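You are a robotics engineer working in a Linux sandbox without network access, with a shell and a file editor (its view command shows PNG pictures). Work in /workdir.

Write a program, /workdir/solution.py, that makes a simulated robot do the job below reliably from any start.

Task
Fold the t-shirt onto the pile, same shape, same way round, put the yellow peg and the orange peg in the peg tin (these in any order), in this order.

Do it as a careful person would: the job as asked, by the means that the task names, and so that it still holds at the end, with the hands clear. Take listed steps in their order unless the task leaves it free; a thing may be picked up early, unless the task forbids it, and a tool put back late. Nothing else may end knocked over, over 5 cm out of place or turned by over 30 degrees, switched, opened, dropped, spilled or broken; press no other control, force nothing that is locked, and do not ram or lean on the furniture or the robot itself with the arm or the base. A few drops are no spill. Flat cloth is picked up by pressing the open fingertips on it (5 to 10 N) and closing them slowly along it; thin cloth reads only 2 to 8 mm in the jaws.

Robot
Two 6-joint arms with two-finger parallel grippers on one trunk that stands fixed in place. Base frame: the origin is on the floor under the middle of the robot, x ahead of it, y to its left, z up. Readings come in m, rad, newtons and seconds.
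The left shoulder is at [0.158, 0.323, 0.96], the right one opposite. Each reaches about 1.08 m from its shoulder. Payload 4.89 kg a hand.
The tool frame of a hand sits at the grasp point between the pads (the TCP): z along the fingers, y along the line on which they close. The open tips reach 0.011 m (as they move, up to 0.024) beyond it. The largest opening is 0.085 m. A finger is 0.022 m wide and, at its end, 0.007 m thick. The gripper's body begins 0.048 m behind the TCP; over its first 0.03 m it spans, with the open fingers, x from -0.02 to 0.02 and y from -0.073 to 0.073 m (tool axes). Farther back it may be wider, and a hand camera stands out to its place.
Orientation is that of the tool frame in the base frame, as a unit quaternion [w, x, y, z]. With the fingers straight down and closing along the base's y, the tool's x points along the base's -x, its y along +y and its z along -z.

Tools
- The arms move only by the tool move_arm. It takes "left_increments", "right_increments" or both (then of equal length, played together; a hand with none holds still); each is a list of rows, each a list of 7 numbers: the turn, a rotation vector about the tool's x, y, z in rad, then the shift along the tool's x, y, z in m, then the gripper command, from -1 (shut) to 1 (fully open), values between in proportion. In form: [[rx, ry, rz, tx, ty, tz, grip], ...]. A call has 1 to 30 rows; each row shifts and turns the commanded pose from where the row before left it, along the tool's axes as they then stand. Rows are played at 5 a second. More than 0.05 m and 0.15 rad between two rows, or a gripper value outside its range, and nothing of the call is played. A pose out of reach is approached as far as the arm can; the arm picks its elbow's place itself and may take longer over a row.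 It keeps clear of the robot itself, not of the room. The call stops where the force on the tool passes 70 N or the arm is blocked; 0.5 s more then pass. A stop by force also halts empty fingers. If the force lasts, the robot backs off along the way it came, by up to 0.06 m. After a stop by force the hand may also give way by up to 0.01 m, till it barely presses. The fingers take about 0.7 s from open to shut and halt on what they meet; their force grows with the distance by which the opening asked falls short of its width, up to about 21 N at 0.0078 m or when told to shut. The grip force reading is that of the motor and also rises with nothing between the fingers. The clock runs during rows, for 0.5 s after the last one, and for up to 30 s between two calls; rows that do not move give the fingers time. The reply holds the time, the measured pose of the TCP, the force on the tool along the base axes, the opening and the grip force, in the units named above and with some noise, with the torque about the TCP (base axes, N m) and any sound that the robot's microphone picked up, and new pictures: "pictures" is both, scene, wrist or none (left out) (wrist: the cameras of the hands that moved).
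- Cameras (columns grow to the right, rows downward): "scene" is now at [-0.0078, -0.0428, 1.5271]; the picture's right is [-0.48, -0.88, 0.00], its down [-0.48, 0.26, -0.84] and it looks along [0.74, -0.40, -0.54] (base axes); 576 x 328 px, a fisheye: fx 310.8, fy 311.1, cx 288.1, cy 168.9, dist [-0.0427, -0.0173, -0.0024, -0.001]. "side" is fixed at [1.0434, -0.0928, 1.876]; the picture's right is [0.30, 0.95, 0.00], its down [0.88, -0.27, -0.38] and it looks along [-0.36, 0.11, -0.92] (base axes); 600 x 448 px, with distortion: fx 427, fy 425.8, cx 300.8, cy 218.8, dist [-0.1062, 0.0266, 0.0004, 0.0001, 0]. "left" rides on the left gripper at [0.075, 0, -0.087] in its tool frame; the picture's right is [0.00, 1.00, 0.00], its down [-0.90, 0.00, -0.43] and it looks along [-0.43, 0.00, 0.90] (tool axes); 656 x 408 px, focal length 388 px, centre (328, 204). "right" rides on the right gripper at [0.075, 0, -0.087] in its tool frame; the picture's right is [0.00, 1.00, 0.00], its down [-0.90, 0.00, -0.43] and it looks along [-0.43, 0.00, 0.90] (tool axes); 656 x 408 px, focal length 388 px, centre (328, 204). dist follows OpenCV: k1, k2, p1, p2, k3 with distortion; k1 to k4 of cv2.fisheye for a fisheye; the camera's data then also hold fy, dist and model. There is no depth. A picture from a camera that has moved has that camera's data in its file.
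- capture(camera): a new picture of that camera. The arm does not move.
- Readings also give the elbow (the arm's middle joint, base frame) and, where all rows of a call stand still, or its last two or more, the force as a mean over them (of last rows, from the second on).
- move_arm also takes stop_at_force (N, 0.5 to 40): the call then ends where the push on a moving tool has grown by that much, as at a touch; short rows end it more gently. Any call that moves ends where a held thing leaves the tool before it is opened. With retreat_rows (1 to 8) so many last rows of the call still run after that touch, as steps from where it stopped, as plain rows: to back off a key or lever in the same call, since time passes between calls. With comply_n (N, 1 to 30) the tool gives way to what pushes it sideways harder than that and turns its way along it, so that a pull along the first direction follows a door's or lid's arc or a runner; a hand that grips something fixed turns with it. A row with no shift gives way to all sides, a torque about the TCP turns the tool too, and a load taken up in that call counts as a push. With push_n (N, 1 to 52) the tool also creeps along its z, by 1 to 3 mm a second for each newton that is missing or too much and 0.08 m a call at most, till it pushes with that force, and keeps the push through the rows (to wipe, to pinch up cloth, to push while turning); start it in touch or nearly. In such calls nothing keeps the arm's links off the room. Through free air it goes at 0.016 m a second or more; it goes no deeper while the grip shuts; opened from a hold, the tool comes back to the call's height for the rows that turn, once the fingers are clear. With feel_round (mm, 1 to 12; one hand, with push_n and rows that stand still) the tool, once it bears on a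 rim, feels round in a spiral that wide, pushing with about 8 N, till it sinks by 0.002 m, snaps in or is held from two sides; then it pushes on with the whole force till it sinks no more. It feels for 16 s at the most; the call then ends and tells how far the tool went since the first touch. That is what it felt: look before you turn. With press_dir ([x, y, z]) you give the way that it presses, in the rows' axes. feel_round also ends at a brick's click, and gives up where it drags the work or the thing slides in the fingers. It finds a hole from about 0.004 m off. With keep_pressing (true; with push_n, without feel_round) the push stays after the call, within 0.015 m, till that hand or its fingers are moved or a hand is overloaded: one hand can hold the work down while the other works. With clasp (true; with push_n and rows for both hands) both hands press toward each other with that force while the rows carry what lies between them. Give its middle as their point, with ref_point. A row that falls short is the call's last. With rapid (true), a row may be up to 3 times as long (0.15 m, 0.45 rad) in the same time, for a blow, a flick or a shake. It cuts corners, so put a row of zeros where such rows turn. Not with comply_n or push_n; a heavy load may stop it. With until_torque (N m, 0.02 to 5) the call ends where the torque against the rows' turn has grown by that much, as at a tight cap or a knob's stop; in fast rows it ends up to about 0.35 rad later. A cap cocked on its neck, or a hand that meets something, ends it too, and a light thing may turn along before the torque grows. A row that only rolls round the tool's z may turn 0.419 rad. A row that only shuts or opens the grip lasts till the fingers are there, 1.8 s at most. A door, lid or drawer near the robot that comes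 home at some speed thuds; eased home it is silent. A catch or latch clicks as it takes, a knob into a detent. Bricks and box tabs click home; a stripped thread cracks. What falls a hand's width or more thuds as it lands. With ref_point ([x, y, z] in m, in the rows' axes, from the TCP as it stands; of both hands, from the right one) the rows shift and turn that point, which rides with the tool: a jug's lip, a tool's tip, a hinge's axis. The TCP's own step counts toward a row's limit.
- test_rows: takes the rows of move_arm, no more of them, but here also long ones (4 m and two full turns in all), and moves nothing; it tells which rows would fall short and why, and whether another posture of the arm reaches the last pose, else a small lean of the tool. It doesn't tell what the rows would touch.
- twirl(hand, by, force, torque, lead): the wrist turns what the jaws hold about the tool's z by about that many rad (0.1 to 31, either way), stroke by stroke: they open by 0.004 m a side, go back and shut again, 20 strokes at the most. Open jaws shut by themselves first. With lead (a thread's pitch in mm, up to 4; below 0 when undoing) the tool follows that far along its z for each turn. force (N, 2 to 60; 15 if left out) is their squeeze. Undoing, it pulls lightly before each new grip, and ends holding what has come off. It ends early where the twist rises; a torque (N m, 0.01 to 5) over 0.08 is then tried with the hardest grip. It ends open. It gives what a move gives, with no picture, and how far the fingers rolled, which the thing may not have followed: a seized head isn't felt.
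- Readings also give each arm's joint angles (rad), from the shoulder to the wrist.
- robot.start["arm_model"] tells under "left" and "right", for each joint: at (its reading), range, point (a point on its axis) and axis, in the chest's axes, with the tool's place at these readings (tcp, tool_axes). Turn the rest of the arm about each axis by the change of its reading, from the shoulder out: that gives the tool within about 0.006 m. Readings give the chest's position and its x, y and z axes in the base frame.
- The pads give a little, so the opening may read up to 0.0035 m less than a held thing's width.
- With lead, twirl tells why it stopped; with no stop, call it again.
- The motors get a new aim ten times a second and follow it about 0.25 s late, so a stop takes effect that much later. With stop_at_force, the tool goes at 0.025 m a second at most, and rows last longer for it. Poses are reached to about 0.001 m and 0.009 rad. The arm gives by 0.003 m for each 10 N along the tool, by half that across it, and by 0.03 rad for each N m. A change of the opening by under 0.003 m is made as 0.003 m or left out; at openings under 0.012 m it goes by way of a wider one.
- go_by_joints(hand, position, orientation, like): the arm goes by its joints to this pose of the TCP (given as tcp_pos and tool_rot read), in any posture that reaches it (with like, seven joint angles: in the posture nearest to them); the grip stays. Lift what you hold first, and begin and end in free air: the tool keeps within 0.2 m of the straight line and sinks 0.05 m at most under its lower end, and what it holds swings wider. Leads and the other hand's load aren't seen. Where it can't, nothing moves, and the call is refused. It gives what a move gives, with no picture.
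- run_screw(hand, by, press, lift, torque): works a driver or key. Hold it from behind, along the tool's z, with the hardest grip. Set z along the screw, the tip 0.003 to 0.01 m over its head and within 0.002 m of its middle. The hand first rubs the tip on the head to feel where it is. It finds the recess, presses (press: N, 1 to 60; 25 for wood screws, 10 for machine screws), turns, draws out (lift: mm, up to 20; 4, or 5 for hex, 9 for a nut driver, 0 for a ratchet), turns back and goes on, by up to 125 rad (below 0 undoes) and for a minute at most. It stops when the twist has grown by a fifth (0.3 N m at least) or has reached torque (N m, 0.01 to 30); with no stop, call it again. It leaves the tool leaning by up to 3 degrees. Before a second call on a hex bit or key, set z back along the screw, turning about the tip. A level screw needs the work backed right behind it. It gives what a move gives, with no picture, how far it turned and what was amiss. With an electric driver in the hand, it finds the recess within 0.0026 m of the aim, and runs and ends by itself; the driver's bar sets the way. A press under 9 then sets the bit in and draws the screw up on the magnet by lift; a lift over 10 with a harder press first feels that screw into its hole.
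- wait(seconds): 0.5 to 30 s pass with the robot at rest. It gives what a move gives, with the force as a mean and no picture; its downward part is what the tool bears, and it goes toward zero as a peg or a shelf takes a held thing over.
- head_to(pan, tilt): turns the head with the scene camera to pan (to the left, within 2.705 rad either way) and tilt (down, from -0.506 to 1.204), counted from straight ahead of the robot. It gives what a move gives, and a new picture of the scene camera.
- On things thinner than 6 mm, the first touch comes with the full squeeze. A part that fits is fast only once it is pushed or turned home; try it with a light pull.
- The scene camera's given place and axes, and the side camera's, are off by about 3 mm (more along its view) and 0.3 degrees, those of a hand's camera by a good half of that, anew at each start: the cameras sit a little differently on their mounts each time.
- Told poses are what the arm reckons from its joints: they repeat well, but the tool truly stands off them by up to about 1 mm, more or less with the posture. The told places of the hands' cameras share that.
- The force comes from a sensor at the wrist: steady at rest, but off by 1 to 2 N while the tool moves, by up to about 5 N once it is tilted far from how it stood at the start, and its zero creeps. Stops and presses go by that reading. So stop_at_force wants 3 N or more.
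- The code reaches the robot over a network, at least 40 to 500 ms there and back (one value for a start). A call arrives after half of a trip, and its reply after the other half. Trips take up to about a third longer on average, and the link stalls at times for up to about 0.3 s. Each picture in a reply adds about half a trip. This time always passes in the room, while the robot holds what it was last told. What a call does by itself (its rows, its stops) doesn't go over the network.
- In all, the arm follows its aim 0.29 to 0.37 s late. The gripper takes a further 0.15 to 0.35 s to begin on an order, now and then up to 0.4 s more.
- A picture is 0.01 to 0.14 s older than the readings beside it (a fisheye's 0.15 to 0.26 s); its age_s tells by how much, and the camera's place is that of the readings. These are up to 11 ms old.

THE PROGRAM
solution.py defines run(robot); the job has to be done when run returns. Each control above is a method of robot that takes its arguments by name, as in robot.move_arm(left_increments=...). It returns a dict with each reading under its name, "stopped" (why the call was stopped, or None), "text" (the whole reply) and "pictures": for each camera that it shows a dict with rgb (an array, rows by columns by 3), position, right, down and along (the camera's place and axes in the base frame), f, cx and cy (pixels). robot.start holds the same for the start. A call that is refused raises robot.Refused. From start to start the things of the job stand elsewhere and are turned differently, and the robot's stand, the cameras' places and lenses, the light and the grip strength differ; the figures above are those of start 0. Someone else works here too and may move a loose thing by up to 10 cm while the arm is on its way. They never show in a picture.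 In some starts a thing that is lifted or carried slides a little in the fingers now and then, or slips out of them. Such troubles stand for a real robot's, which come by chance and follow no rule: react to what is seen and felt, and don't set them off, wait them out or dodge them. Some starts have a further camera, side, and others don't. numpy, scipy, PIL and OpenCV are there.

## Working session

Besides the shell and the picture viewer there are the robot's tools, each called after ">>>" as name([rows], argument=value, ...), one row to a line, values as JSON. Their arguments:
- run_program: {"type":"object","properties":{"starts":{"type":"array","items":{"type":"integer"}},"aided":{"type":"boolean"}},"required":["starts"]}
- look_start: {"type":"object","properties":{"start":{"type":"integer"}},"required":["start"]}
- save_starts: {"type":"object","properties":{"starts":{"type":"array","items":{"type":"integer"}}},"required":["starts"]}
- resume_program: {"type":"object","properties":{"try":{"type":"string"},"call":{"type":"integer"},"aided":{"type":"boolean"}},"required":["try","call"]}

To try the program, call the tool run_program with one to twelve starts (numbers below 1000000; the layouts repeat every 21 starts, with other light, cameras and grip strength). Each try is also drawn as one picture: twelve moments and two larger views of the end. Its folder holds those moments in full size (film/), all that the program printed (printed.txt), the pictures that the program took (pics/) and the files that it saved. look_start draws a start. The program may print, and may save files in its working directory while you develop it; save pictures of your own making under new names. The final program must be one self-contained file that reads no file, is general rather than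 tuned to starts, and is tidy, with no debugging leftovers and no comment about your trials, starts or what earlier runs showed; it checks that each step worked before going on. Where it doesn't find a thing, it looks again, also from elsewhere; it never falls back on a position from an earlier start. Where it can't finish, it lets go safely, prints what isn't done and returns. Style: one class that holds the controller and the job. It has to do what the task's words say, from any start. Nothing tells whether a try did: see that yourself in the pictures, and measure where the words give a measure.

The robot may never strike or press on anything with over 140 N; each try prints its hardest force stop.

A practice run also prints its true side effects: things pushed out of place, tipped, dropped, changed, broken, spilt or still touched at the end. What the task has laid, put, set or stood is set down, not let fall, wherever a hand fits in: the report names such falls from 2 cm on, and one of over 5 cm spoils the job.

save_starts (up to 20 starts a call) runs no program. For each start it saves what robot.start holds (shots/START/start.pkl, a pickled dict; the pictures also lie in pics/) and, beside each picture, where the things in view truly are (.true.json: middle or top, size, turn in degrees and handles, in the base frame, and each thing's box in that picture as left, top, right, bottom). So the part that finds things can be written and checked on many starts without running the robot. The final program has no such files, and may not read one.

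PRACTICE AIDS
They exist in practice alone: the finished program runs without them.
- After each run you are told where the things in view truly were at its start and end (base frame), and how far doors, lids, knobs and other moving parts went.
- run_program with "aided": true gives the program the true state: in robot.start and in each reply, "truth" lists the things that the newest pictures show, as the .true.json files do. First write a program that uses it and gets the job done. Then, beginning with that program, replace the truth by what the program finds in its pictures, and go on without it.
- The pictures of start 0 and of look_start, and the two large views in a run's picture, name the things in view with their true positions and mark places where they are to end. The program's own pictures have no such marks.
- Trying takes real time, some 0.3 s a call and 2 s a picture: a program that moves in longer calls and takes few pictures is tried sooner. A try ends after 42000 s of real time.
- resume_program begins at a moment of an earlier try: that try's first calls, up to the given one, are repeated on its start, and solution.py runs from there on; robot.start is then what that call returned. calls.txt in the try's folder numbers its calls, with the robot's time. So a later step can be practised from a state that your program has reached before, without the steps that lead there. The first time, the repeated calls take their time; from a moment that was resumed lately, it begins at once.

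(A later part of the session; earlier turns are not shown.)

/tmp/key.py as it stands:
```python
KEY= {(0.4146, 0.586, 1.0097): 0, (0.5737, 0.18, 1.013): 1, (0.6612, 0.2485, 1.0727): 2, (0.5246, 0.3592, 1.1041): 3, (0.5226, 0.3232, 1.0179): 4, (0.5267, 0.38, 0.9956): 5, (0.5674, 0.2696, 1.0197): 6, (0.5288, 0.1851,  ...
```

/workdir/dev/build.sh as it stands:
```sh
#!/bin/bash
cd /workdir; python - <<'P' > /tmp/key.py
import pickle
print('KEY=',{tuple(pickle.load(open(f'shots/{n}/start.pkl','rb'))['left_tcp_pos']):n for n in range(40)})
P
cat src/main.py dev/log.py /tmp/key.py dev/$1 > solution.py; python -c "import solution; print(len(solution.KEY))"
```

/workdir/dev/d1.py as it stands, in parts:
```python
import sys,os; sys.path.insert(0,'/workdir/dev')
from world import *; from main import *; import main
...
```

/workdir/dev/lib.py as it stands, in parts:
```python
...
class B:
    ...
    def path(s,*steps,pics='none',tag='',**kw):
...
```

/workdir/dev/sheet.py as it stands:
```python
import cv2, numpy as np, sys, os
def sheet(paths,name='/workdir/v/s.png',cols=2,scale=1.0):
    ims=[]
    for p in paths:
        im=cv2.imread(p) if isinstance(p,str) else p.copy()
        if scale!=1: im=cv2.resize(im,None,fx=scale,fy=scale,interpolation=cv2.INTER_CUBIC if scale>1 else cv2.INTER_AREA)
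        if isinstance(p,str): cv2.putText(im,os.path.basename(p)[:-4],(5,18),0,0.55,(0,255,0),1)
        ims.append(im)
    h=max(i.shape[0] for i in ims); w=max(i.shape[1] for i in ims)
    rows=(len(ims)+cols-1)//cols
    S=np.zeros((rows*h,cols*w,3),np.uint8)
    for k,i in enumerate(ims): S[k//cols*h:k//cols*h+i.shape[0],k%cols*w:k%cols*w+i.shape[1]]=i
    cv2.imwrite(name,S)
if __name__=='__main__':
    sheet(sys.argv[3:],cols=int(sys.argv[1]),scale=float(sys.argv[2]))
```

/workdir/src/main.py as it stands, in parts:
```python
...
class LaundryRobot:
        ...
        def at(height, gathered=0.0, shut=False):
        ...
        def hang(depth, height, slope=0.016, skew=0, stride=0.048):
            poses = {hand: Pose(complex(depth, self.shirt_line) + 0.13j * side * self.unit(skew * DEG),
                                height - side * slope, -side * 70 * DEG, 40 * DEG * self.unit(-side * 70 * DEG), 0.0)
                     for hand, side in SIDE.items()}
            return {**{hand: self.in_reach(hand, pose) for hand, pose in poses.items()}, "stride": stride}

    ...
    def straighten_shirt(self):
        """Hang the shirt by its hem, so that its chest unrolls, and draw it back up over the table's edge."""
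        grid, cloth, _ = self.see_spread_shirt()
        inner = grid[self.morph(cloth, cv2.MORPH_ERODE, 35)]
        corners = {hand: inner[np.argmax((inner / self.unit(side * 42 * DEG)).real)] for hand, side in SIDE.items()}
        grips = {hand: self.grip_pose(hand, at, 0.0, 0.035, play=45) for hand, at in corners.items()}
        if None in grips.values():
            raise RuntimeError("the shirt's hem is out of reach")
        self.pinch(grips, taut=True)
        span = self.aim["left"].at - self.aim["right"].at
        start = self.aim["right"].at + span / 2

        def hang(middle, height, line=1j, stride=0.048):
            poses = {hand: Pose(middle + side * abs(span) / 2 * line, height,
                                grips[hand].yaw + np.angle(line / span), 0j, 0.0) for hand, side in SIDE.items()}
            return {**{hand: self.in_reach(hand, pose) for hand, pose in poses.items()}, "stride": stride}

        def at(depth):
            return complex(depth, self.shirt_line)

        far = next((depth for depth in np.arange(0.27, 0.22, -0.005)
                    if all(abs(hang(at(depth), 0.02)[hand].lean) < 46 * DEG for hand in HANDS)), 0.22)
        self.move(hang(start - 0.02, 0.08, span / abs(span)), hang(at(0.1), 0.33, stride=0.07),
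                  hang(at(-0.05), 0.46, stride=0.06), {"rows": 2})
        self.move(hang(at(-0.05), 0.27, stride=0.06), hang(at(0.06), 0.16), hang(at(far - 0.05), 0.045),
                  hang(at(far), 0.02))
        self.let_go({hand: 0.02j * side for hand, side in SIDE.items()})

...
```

View /workdir/v/t.png

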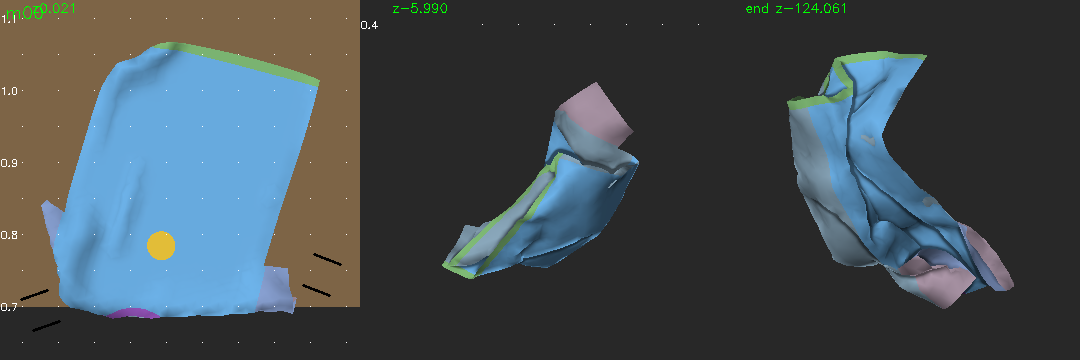

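View /workdir/v/s.png

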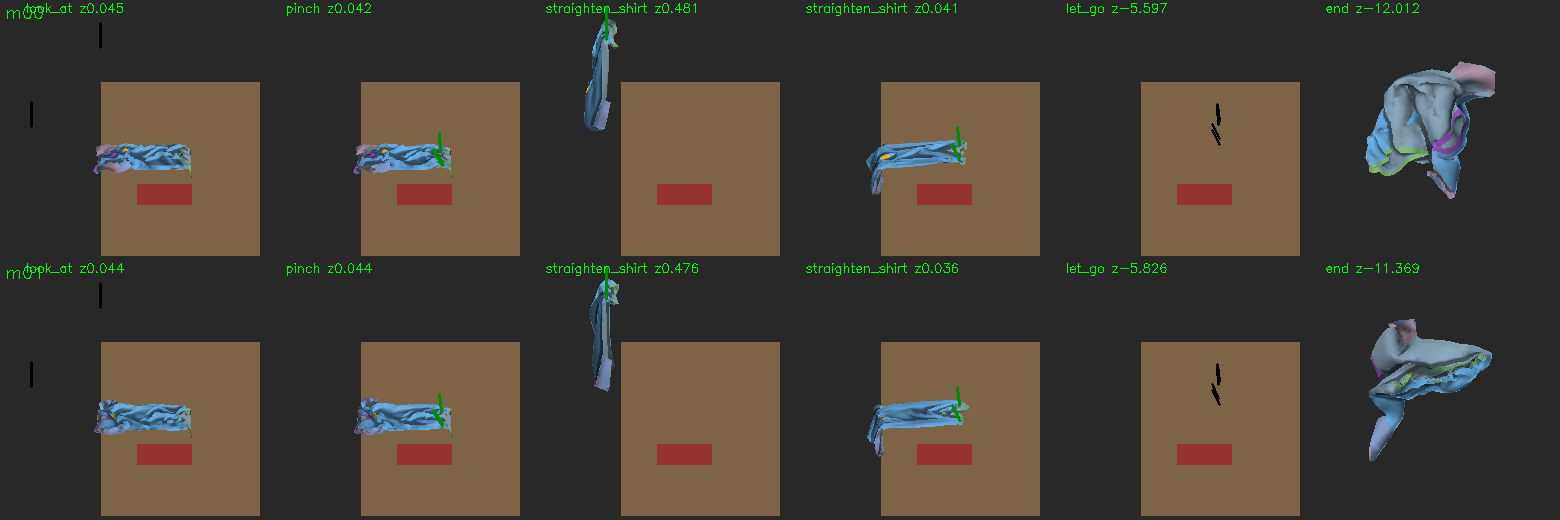

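```bash
cd /workdir; python - <<'P'
s=open('src/main.py').read()
a='''hang(at(far - 0.05), 0.045),
                  hang(at(far), 0.02))'''
assert a in s
s=s.replace(a,'''hang(at(far - 0.06), 0.04),
                  hang(at(far), 0.012))''')
open('src/main.py','w').write(s)
P
dev/build.sh r3.py
```

```text
40
```

>>> run_program(starts=[21,22,23,25,26,27,28,29,34,35,37,39])

```text
start 21: the program ran to its end; ended at 127 s after 65 calls; force stops 0; side effects: gal pile was pushed out of place; picture: runs/010_start21/film.png
truly, at the start (base frame, m): sky blue t-shirt middle [0.887, -0.328, 0.766], its own corners (two of the hem, then the upper outer ends) [[0.903, -0.338, 0.741], [0.883, -0.274, 0.741], [0.87, -0.234, 0.745], [0.934, -0.414, 0.741]], the middle of its top edge [0.914, -0.216, 0.741], 24% lying open; yellow peg middle [1.012, 0.033, 0.748], turned 162.0 degrees; peg tin top [0.823, 0.038, 0.744], turned -107.0 degrees; orange peg middle [0.934, 0.26, 0.748], turned 30.0 degrees; peg tin middle [0.823, 0.038, 0.76], turned -107.0 degrees
truly, at the end (base frame, m): sky blue t-shirt middle [0.797, -0.172, 0.764], its own corners (two of the hem, then the upper outer ends) [[0.931, -0.221, 0.742], [0.705, -0.259, 0.744], [0.675, -0.221, 0.626], [0.967, -0.21, 0.744]], the middle of its top edge [0.778, -0.282, 0.783], 40% lying open; yellow peg middle [0.984, 0.387, 0.748], turned -179.0 degrees; peg tin top [1.112, 0.294, 0.744], turned -90.0 degrees; orange peg middle [0.882, 0.387, 0.748], turned -1.0 degrees; folded red t-shirt middle [0.808, -0.194, 0.771], turned -176.0 degrees; folded white t-shirt middle [0.81, -0.206, 0.75], turned -177.0 degrees; peg tin middle [1.112, 0.294, 0.76], turned -90.0 degrees

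start 22: the program ran to its end; ended at 254 s after 147 calls; force stops 0; side effects: none; picture: runs/010_start22/film.png
truly, at the start (base frame, m): sky blue t-shirt middle [0.782, -0.306, 0.766], its own corners (two of the hem, then the upper outer ends) [[0.801, -0.311, 0.741], [0.762, -0.256, 0.741], [0.738, -0.222, 0.745], [0.854, -0.374, 0.741]], the middle of its top edge [0.773, -0.191, 0.741], 24% lying open; yellow peg middle [0.676, 0.266, 0.748], turned -65.0 degrees; peg tin top [0.697, 0.089, 0.744], turned -99.0 degrees; orange peg middle [1.034, 0.155, 0.748], turned 164.0 degrees; peg tin middle [0.697, 0.089, 0.76], turned -99.0 degrees
truly, at the end (base frame, m): sky blue t-shirt middle [0.755, -0.548, 0.793], its own corners (two of the hem, then the upper outer ends) [[0.787, -0.432, 0.749], [0.772, -0.648, 0.742], [0.835, -0.637, 0.782], [0.826, -0.46, 0.794]], the middle of its top edge [0.88, -0.568, 0.783], 31% lying open; yellow peg middle [0.679, 0.11, 0.752], turned -104.0 degrees; peg tin top [0.694, 0.09, 0.744], turned -99.0 degrees; orange peg middle [0.704, 0.071, 0.752], turned 82.0 degrees; folded white t-shirt middle [0.765, -0.538, 0.75], turned -101.0 degrees; folded red t-shirt middle [0.78, -0.536, 0.771], turned -95.0 degrees

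start 23: the program ran to its end; ended at 246 s after 127 calls; force stops 0; side effects: none; picture: runs/010_start23/film.png
truly, at the start (base frame, m): sky blue t-shirt middle [0.785, -0.31, 0.766], its own corners (two of the hem, then the upper outer ends) [[0.804, -0.309, 0.741], [0.75, -0.27, 0.741], [0.716, -0.245, 0.745], [0.875, -0.352, 0.741]], the middle of its top edge [0.739, -0.205, 0.741], 24% lying open; yellow peg middle [0.791, 0.285, 0.748], turned -144.0 degrees; peg tin top [0.769, 0.086, 0.744], turned -2.0 degrees; orange peg middle [0.901, 0.107, 0.748], turned -37.0 degrees; peg tin middle [0.769, 0.086, 0.76], turned -2.0 degrees; folded red t-shirt middle [0.836, -0.564, 0.771], turned -91.0 degrees; folded white t-shirt middle [0.834, -0.574, 0.75], turned -93.0 degrees
truly, at the end (base frame, m): sky blue t-shirt middle [0.799, -0.575, 0.797], its own corners (two of the hem, then the upper outer ends) [[0.822, -0.479, 0.781], [0.853, -0.685, 0.777], [0.879, -0.676, 0.785], [0.878, -0.517, 0.783]], the middle of its top edge [0.91, -0.576, 0.794], 27% lying open; yellow peg middle [0.751, 0.071, 0.752], turned -179.0 degrees; peg tin top [0.77, 0.084, 0.744], turned -1.0 degrees; orange peg middle [0.962, 0.378, 0.748], turned -2.0 degrees

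start 25: the program ran to its end; ended at 288 s after 125 calls; force stops 0; side effects: none; picture: runs/010_start25/film.png
truly, at the start (base frame, m): sky blue t-shirt middle [0.882, -0.155, 0.766], its own corners (two of the hem, then the upper outer ends) [[0.901, -0.158, 0.741], [0.856, -0.109, 0.741], [0.827, -0.078, 0.745], [0.962, -0.214, 0.741]], the middle of its top edge [0.858, -0.043, 0.741], 24% lying open; yellow peg middle [0.904, 0.123, 0.748], turned -146.0 degrees; peg tin top [0.795, 0.307, 0.744], turned -81.0 degrees; orange peg middle [0.907, 0.32, 0.748], turned 172.0 degrees; peg tin middle [0.795, 0.307, 0.76], turned -81.0 degrees
truly, at the end (base frame, m): sky blue t-shirt middle [0.858, -0.463, 0.795], its own corners (two of the hem, then the upper outer ends) [[0.882, -0.344, 0.752], [0.883, -0.535, 0.786], [0.925, -0.544, 0.782], [0.933, -0.424, 0.789]], the middle of its top edge [0.992, -0.488, 0.789], 32% lying open; yellow peg middle [0.775, 0.319, 0.752], turned 92.0 degrees; peg tin top [0.796, 0.307, 0.744], turned -81.0 degrees; orange peg middle [0.812, 0.291, 0.752], turned 98.0 degrees

start 26: the program ran to its end; ended at 312 s after 134 calls; force stops 0; side effects: none; picture: runs/010_start26/film.png
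truly, at the start (base frame, m): sky blue t-shirt middle [0.896, -0.154, 0.766], its own corners (two of the hem, then the upper outer ends) [[0.914, -0.158, 0.741], [0.872, -0.106, 0.741], [0.844, -0.074, 0.745], [0.973, -0.216, 0.741]], the middle of its top edge [0.877, -0.04, 0.741], 24% lying open; yellow peg middle [0.783, 0.45, 0.748], turned -79.0 degrees; peg tin top [0.903, 0.18, 0.744], turned -54.0 degrees; orange peg middle [0.944, 0.319, 0.748], turned -99.0 degrees; peg tin middle [0.903, 0.18, 0.76], turned -54.0 degrees
truly, at the end (base frame, m): sky blue t-shirt middle [0.875, -0.476, 0.795], its own corners (two of the hem, then the upper outer ends) [[0.892, -0.37, 0.742], [0.921, -0.517, 0.795], [0.943, -0.528, 0.794], [0.907, -0.425, 0.795]], the middle of its top edge [1.002, -0.476, 0.784], 32% lying open; yellow peg middle [0.883, 0.188, 0.752], turned -59.0 degrees; peg tin top [0.907, 0.183, 0.744], turned -53.0 degrees; orange peg middle [0.929, 0.175, 0.752], turned 127.0 degrees

start 27: the program ran to its end; ended at 163 s after 73 calls; force stops 0; side effects: gal pile was pushed out of place; picture: runs/010_start27/film.png
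truly, at the start (base frame, m): sky blue t-shirt middle [0.893, -0.232, 0.766], its own corners (two of the hem, then the upper outer ends) [[0.908, -0.243, 0.741], [0.888, -0.179, 0.741], [0.874, -0.139, 0.745], [0.941, -0.318, 0.741]], the middle of its top edge [0.917, -0.12, 0.741], 24% lying open; yellow peg middle [0.871, 0.316, 0.748], turned -164.0 degrees; peg tin top [0.92, 0.065, 0.744], turned 58.0 degrees; orange peg middle [0.918, 0.223, 0.748], turned -165.0 degrees
truly, at the end (base frame, m): sky blue t-shirt middle [0.81, -0.151, 0.766], its own corners (two of the hem, then the upper outer ends) [[0.937, -0.211, 0.742], [0.688, -0.217, 0.718], [0.683, -0.194, 0.635], [0.961, -0.224, 0.746]], the middle of its top edge [0.789, -0.255, 0.783], 41% lying open; yellow peg middle [0.786, 0.409, 0.748], turned -178.0 degrees; peg tin top [0.92, 0.439, 0.744], turned 0.0 degrees; orange peg middle [0.811, 0.508, 0.748], turned 179.0 degrees; folded red t-shirt middle [0.824, -0.173, 0.771], turned -178.0 degrees; folded white t-shirt middle [0.833, -0.178, 0.75], turned -177.0 degrees

start 28: the program ran to its end; ended at 259 s after 131 calls; force stops 0; side effects: none; picture: runs/010_start28/film.png
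truly, at the start (base frame, m): sky blue t-shirt middle [0.852, -0.238, 0.766], its own corners (two of the hem, then the upper outer ends) [[0.865, -0.251, 0.741], [0.858, -0.185, 0.741], [0.853, -0.143, 0.745], [0.881, -0.332, 0.741]], the middle of its top edge [0.899, -0.133, 0.741], 24% lying open; yellow peg middle [1.052, 0.146, 0.748], turned 8.0 degrees; peg tin top [0.828, 0.095, 0.744], turned -81.0 degrees; orange peg middle [0.828, 0.271, 0.748], turned 149.0 degrees; folded red t-shirt middle [0.888, -0.539, 0.771], turned -95.0 degrees; folded white t-shirt middle [0.886, -0.551, 0.75], turned -98.0 degrees; peg tin middle [0.828, 0.095, 0.76], turned -81.0 degrees
truly, at the end (base frame, m): sky blue t-shirt middle [0.861, -0.566, 0.788], its own corners (two of the hem, then the upper outer ends) [[0.896, -0.429, 0.742], [0.922, -0.677, 0.742], [0.935, -0.666, 0.772], [0.944, -0.498, 0.783]], the middle of its top edge [0.978, -0.578, 0.789], 33% lying open; yellow peg middle [0.799, 0.104, 0.752], turned -85.0 degrees; peg tin top [0.821, 0.092, 0.744], turned -80.0 degrees; orange peg middle [0.836, 0.072, 0.752], turned 99.0 degrees

start 29: the program ran to its end; ended at 135 s after 63 calls; force stops 0; side effects: gal pile was pushed out of place; gal tee is still touched; picture: runs/010_start29/film.png
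truly, at the start (base frame, m): sky blue t-shirt middle [0.823, -0.233, 0.766], its own corners (two of the hem, then the upper outer ends) [[0.838, -0.245, 0.741], [0.825, -0.179, 0.741], [0.817, -0.138, 0.745], [0.861, -0.324, 0.741]], the middle of its top edge [0.861, -0.124, 0.741], 24% lying open; yellow peg middle [1.036, 0.203, 0.748], turned -70.0 degrees; peg tin top [0.734, 0.174, 0.744], turned -71.0 degrees; orange peg middle [0.881, 0.199, 0.748], turned -99.0 degrees; peg tin middle [0.734, 0.174, 0.76], turned -71.0 degrees; folded red t-shirt middle [0.84, -0.563, 0.771], turned -101.0 degrees
truly, at the end (base frame, m): sky blue t-shirt middle [0.738, -0.245, 0.801], its own corners (two of the hem, then the upper outer ends) [[0.892, -0.283, 0.742], [0.662, -0.31, 0.751], [0.644, -0.268, 0.637], [0.793, -0.301, 0.798]], the middle of its top edge [0.739, -0.343, 0.833], 31% lying open; yellow peg middle [1.036, 0.203, 0.748], turned -70.0 degrees; peg tin top [0.746, 0.359, 0.744], turned 0.0 degrees; orange peg middle [0.878, 0.337, 0.748], turned 0.0 degrees; folded red t-shirt middle [0.77, -0.25, 0.771], turned -178.0 degrees; folded white t-shirt middle [0.765, -0.255, 0.75], turned -179.0 degrees

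start 34: the program ran to its end; ended at 167 s after 77 calls; force stops 0; side effects: gal pile was pushed out of place; gal pile is still touched; gal tee is still touched; picture: runs/010_start34/film.png
truly, at the start (base frame, m): sky blue t-shirt middle [0.953, -0.149, 0.766], its own corners (two of the hem, then the upper outer ends) [[0.97, -0.156, 0.741], [0.938, -0.098, 0.741], [0.916, -0.062, 0.745], [1.017, -0.224, 0.741]], the middle of its top edge [0.955, -0.034, 0.741], 24% lying open; yellow peg middle [0.931, 0.486, 0.748], turned -154.0 degrees; peg tin top [0.912, 0.183, 0.744], turned -112.0 degrees; orange peg middle [0.876, 0.344, 0.748], turned -80.0 degrees; peg tin middle [0.912, 0.183, 0.76], turned -112.0 degrees
truly, at the end (base frame, m): sky blue t-shirt middle [0.839, -0.189, 0.774], its own corners (two of the hem, then the upper outer ends) [[0.953, -0.206, 0.742], [0.748, -0.203, 0.757], [0.729, -0.213, 0.639], [1.01, -0.201, 0.741]], the middle of its top edge [0.818, -0.219, 0.782], 28% lying open; yellow peg middle [0.805, 0.539, 0.748], turned 180.0 degrees; peg tin top [0.912, 0.477, 0.744], turned 180.0 degrees; orange peg middle [1.018, 0.539, 0.748], turned 0.0 degrees; folded red t-shirt middle [0.845, -0.133, 0.77], turned -179.0 degrees; folded white t-shirt middle [0.844, -0.134, 0.75], turned 179.0 degrees

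start 35: the program ran to its end; ended at 262 s after 127 calls; force stops 0; side effects: none; picture: runs/010_start35/film.png
truly, at the start (base frame, m): sky blue t-shirt middle [0.793, -0.143, 0.766], its own corners (two of the hem, then the upper outer ends) [[0.808, -0.155, 0.741], [0.796, -0.089, 0.741], [0.787, -0.048, 0.745], [0.83, -0.234, 0.741]], the middle of its top edge [0.832, -0.035, 0.741], 24% lying open; yellow peg middle [0.696, 0.407, 0.748], turned 144.0 degrees; peg tin top [0.817, 0.15, 0.744], turned 33.0 degrees; orange peg middle [0.875, 0.329, 0.748], turned 111.0 degrees
truly, at the end (base frame, m): sky blue t-shirt middle [0.768, -0.443, 0.797], its own corners (two of the hem, then the upper outer ends) [[0.741, -0.342, 0.742], [0.828, -0.454, 0.789], [0.851, -0.468, 0.783], [0.783, -0.356, 0.801]], the middle of its top edge [0.892, -0.414, 0.783], 30% lying open; yellow peg middle [0.825, 0.169, 0.752], turned -153.0 degrees; peg tin top [0.818, 0.146, 0.744], turned 33.0 degrees; orange peg middle [0.812, 0.125, 0.752], turned -146.0 degrees; folded red t-shirt middle [0.787, -0.428, 0.771], turned -68.0 degrees; folded white t-shirt middle [0.792, -0.433, 0.75], turned -67.0 degrees

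start 37: the program ran to its end; ended at 278 s after 136 calls; force stops 0; side effects: none; picture: runs/010_start37/film.png
truly, at the start (base frame, m): sky blue t-shirt middle [0.844, -0.356, 0.766], its own corners (two of the hem, then the upper outer ends) [[0.862, -0.362, 0.741], [0.826, -0.306, 0.741], [0.802, -0.271, 0.745], [0.913, -0.427, 0.741]], the middle of its top edge [0.839, -0.241, 0.741], 24% lying open; yellow peg middle [0.901, 0.2, 0.748], turned 66.0 degrees; peg tin top [0.74, 0.153, 0.744], turned -103.0 degrees; orange peg middle [0.935, -0.03, 0.748], turned -109.0 degrees; peg tin middle [0.74, 0.153, 0.76], turned -103.0 degrees; folded red t-shirt middle [0.834, -0.604, 0.771], turned -70.0 degrees; folded white t-shirt middle [0.837, -0.61, 0.75], turned -73.0 degrees
truly, at the end (base frame, m): sky blue t-shirt middle [0.823, -0.631, 0.787], its own corners (two of the hem, then the upper outer ends) [[0.797, -0.499, 0.742], [0.912, -0.721, 0.742], [0.938, -0.684, 0.76], [0.846, -0.521, 0.79]], the middle of its top edge [0.935, -0.589, 0.787], 33% lying open; yellow peg middle [0.732, 0.179, 0.752], turned -107.0 degrees; peg tin top [0.742, 0.154, 0.744], turned -103.0 degrees; orange peg middle [0.752, 0.137, 0.752], turned -105.0 degrees

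start 39: the program ran to its end; ended at 259 s after 122 calls; force stops 0; side effects: none; picture: runs/010_start39/film.png
truly, at the start (base frame, m): sky blue t-shirt middle [0.787, -0.228, 0.766], its own corners (two of the hem, then the upper outer ends) [[0.805, -0.233, 0.741], [0.768, -0.178, 0.741], [0.743, -0.144, 0.745], [0.858, -0.296, 0.741]], the middle of its top edge [0.779, -0.113, 0.741], 24% lying open; yellow peg middle [0.7, 0.164, 0.748], turned -75.0 degrees; peg tin top [0.809, 0.134, 0.744], turned -69.0 degrees; orange peg middle [0.964, 0.346, 0.748], turned -103.0 degrees; peg tin middle [0.809, 0.134, 0.76], turned -69.0 degrees
truly, at the end (base frame, m): sky blue t-shirt middle [0.835, -0.475, 0.795], its own corners (two of the hem, then the upper outer ends) [[0.904, -0.379, 0.742], [0.901, -0.499, 0.799], [0.892, -0.543, 0.783], [0.91, -0.439, 0.792]], the middle of its top edge [0.925, -0.509, 0.789], 28% lying open; yellow peg middle [0.789, 0.154, 0.752], turned -72.0 degrees; peg tin top [0.812, 0.139, 0.744], turned -68.0 degrees; orange peg middle [0.831, 0.126, 0.752], turned 111.0 degrees
```

```bash
cd /workdir; for n in 21 22 23 25 26 27 28 29 34 35 37 39; do echo "=== $n"; grep '>> \(var\|waist\|print\|tucked\)\|Error\|   !' runs/010_start$n/printed.txt | grep -v "changed by as much\|def \|super()\|raise " | cut -c1-200; done
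```

```text
=== 21
>> var 21 0.088 0.085
[58 110.1|1611] >> waist [0.092+0.258j 0.11 -0.002j] -0.087+0.005j 
   ! left hand out of reach, approached as far as the arm can: row 5 (row 5: the arm would meet the other arm; short by 0.037 m and 0.0 rad)
   ! right hand out of reach, approached as far as the arm can: row 5 (row 5: the arm would meet the other arm; short by 0.03 m and 0.035 rad)
   ! left hand out of reach, approached as far as the arm can: row 1 (row 1: the arm would meet the other arm; short by 0.018 m and 0.0 rad)
    t=Try(robot); HALF_WIDTH,REACH_IN=VAR.get(t.key(),VB); print('>> var',t.key(),HALF_WIDTH,REACH_IN); t.do_job()
RuntimeError: the shirt does not lie face up on the pile
=== 22
>> var 22 0.08 0.085
   ! left hand out of reach, approached as far as the arm can: row 11 (row 11: joint 6 at its end (1 is at the shoulder); short by 0.004 m and 0.017 rad)
   ! left hand out of reach, approached as far as the arm can: row 1 (row 1: joint 6 at its end (1 is at the shoulder); short by 0.014 m and 0.087 rad)
[62 114.8|1643] >> waist [0.106+0.152j 0.101-0.091j] -0.088+0.000j 
[69 132.6|2155] >> print -0.014
[72 143.7|2925] >> tucked [1.    0.066 0.096] 
[75 146.4|2935] >> print 0.021
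[78 157.7|3426] >> tucked [-1.     0.059  0.08 ] 
[81 159.9|3437] >> print -0.013
    t=Try(robot); HALF_WIDTH,REACH_IN=VAR.get(t.key(),VB); print('>> var',t.key(),HALF_WIDTH,REACH_IN); t.do_job()
RuntimeError: the orange peg is nowhere to be seen
=== 23
>> var 23 0.072 0.05
[58 117.5|1836] >> waist [0.102+0.158j 0.11 -0.095j] -0.092+0.005j 
[65 141.4|3056] >> print -0.006
[68 156.8|3840] >> tucked [1.    0.066 0.08 ] 
[71 160.4|3854] >> print 0.018
[74 172.1|4297] >> tucked [-1.     0.054  0.072] 
[77 174.6|4309] >> print -0.012
    t=Try(robot); HALF_WIDTH,REACH_IN=VAR.get(t.key(),VB); print('>> var',t.key(),HALF_WIDTH,REACH_IN); t.do_job()
RuntimeError: the yellow peg is nowhere to be seen
=== 25
>> var 25 0.08 0.06
[62 144.8|2323] >> waist [0.102+0.232j 0.111-0.012j] -0.091-0.002j 
[69 171.7|3532] >> print -0.023
[72 184.6|3986] >> tucked [1.    0.057 0.096] 
[75 188.0|4000] >> print 0.025
[78 200.2|4489] >> tucked [-1.     0.055  0.08 ] 
[81 203.2|4502] >> print -0.013
=== 26
>> var 26 0.088 0.085
[63 144.2|1807] >> waist [0.1  +0.231j 0.119-0.022j] -0.088+0.002j 
[70 168.6|2653] >> print -0.027
[73 186.1|3584] >> tucked [1.    0.061 0.112] 
[76 189.8|3600] >> print 0.034
[79 206.8|4386] >> tucked [-1.     0.054  0.088] 
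[82 209.9|4409] >> print -0.015
=== 27
>> var 27 0.08 0.085
[66 144.1|2059] >> waist [0.1  +0.275j 0.104+0.024j] -0.092+0.002j 
   ! left hand out of reach, approached as far as the arm can: row 4 (row 4: the arm would meet the other arm; short by 0.03 m and 0.0 rad)
   ! right hand out of reach, approached as far as the arm can: row 4 (row 4: the arm would meet the other arm; short by 0.035 m and 0.052 rad)
   ! left hand out of reach, approached as far as the arm can: row 1 (row 1: the arm would meet the other arm; short by 0.039 m and 0.0 rad)
    t=Try(robot); HALF_WIDTH,REACH_IN=VAR.get(t.key(),VB); print('>> var',t.key(),HALF_WIDTH,REACH_IN); t.do_job()
RuntimeError: the shirt does not lie face up on the pile
=== 28
>> var 28 0.072 0.05
[59 118.9|2009] >> waist [0.086+0.184j 0.113-0.085j] -0.092+0.001j 
[66 142.2|3036] >> print -0.014
[69 157.0|3811] >> tucked [1.    0.058 0.08 ] 
[72 159.6|3838] >> print 0.013
[75 175.0|4466] >> tucked [-1.     0.059  0.072] 
[78 177.4|4490] >> print -0.014
=== 29
>> var 29 0.08 0.06
[51 100.6|1781] >> waist [0.101+0.177j 0.12 -0.069j] -0.089+0.003j 
[58 123.1|3032] >> print -0.026
   ! stopped in row 5 (left hand): the held thing left the tool; the commanded pose is now the measured one
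    t=Try(robot); HALF_WIDTH,REACH_IN=VAR.get(t.key(),VB); print('>> var',t.key(),HALF_WIDTH,REACH_IN); t.do_job()
RuntimeError: stopped
=== 34
>> var 34 0.088 0.085
[66 139.2|1862] >> waist [0.075+0.283j 0.069+0.055j] -0.077+0.012j 
   ! right hand out of reach, approached as far as the arm can: row 4 (row 4: the arm would meet the other arm; short by 0.005 m and 0.0 rad)
   ! right hand out of reach, approached as far as the arm can: row 4 (row 4: the arm would meet the other arm; short by 0.032 m and 0.035 rad)
[73 160.7|2705] >> print -0.027
   ! stopped in row 14 (left hand): the held thing left the tool; the commanded pose is now the measured one
    t=Try(robot); HALF_WIDTH,REACH_IN=VAR.get(t.key(),VB); print('>> var',t.key(),HALF_WIDTH,REACH_IN); t.do_job()
RuntimeError: stopped
=== 35
>> var 35 0.08 0.085
[59 120.1|2003] >> waist [0.094+0.147j 0.107-0.106j] -0.089+0.003j 
[66 145.1|3044] >> print -0.017
[69 157.1|3578] >> tucked [1.    0.063 0.096] 
[72 159.8|3592] >> print 0.018
[75 175.5|4318] >> tucked [-1.     0.062  0.08 ] 
[78 178.1|4330] >> print -0.016
=== 37
>> var 37 0.072 0.05
   ! left hand out of reach, approached as far as the arm can: row 10 (row 10: joint 6 at its end (1 is at the shoulder); short by 0.011 m and 0.07 rad)
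   ! left hand out of reach, approached as far as the arm can: row 1 (row 1: joint 6 at its end (1 is at the shoulder); short by 0.017 m and 0.105 rad)
[65 140.1|2079] >> waist [0.098+0.181j 0.118-0.075j] -0.088+0.002j 
[72 158.1|2947] >> print -0.011
[75 170.1|3424] >> tucked [1.    0.061 0.08 ] 
[78 173.2|3440] >> print 0.014
[81 184.0|3878] >> tucked [-1.     0.058  0.072] 
[84 186.4|3885] >> print -0.012
=== 39
>> var 39 0.08 0.06
[55 111.2|1867] >> waist [0.096+0.152j 0.115-0.103j] -0.092+0.003j 
[62 134.7|3146] >> print -0.012
[65 155.5|4159] >> tucked [1.    0.068 0.096] 
[68 158.5|4173] >> print 0.019
[71 174.3|4762] >> tucked [-1.     0.061  0.08 ] 
[74 176.9|4774] >> print -0.016
```

```bash
cd /workdir; cat > dev/stage.py <<'P'
"""stage.py batch pattern index cols scale [starts]: the pictures taken by the index-th capture whose log line matches"""
import sys,glob,re,os; sys.path.insert(0,'/workdir/dev')
from sheet import sheet; import cv2
def caps(d):
    """(log line, following text, file) for each wrist/side capture"""
    L=open(d+'/printed.txt').read().split('\n'); out=[]; idx={}
    files={c:sorted(glob.glob(f'{d}/pics/*_{c}.png'))[1:] for c in('left','right','side')}
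    for i,l in enumerate(L):
        m=re.match(r'\[\d+ \S+\] capture \S+ (left|right|side)',l)
        if m:
            k=idx.get(m[1],0); idx[m[1]]=k+1
            if k<len(files[m[1]]): out.append((l,L[i+1],files[m[1]][k]))
    return out
if __name__=='__main__':
    b,pat,ks,cols,sc=sys.argv[1:6]; ims=[]
    ds=[f'/workdir/runs/{b}_start{n}' for n in sys.argv[6:]] or sorted(glob.glob(f'/workdir/runs/{b}_*'))
    for d in ds:
        c=[x for x in caps(d) if re.search(pat,x[0])]
        for k in map(int,ks.split(',')):
            if -len(c)<=k<len(c):
                im=cv2.imread(c[k][2]); cr=os.environ.get('CROP')
                if cr: x0,y0,x1,y1=map(int,cr.split(',')); im=im[y0:y1,x0:x1]
                im=cv2.resize(im,None,fx=float(sc),fy=float(sc),interpolation=cv2.INTER_AREA if float(sc)<1 else cv2.INTER_CUBIC)
                cv2.putText(im,d.split('start')[-1]+':'+c[k][2].split('/')[-1][:3],(3,14),0,0.5,(0,255,0),1); ims.append(im)
    sheet(ims,cols=int(cols))
P
CROP=130,0,560,330 python dev/stage.py 010 see_spread 0,1 6 0.72
```

```text
(no output)
```

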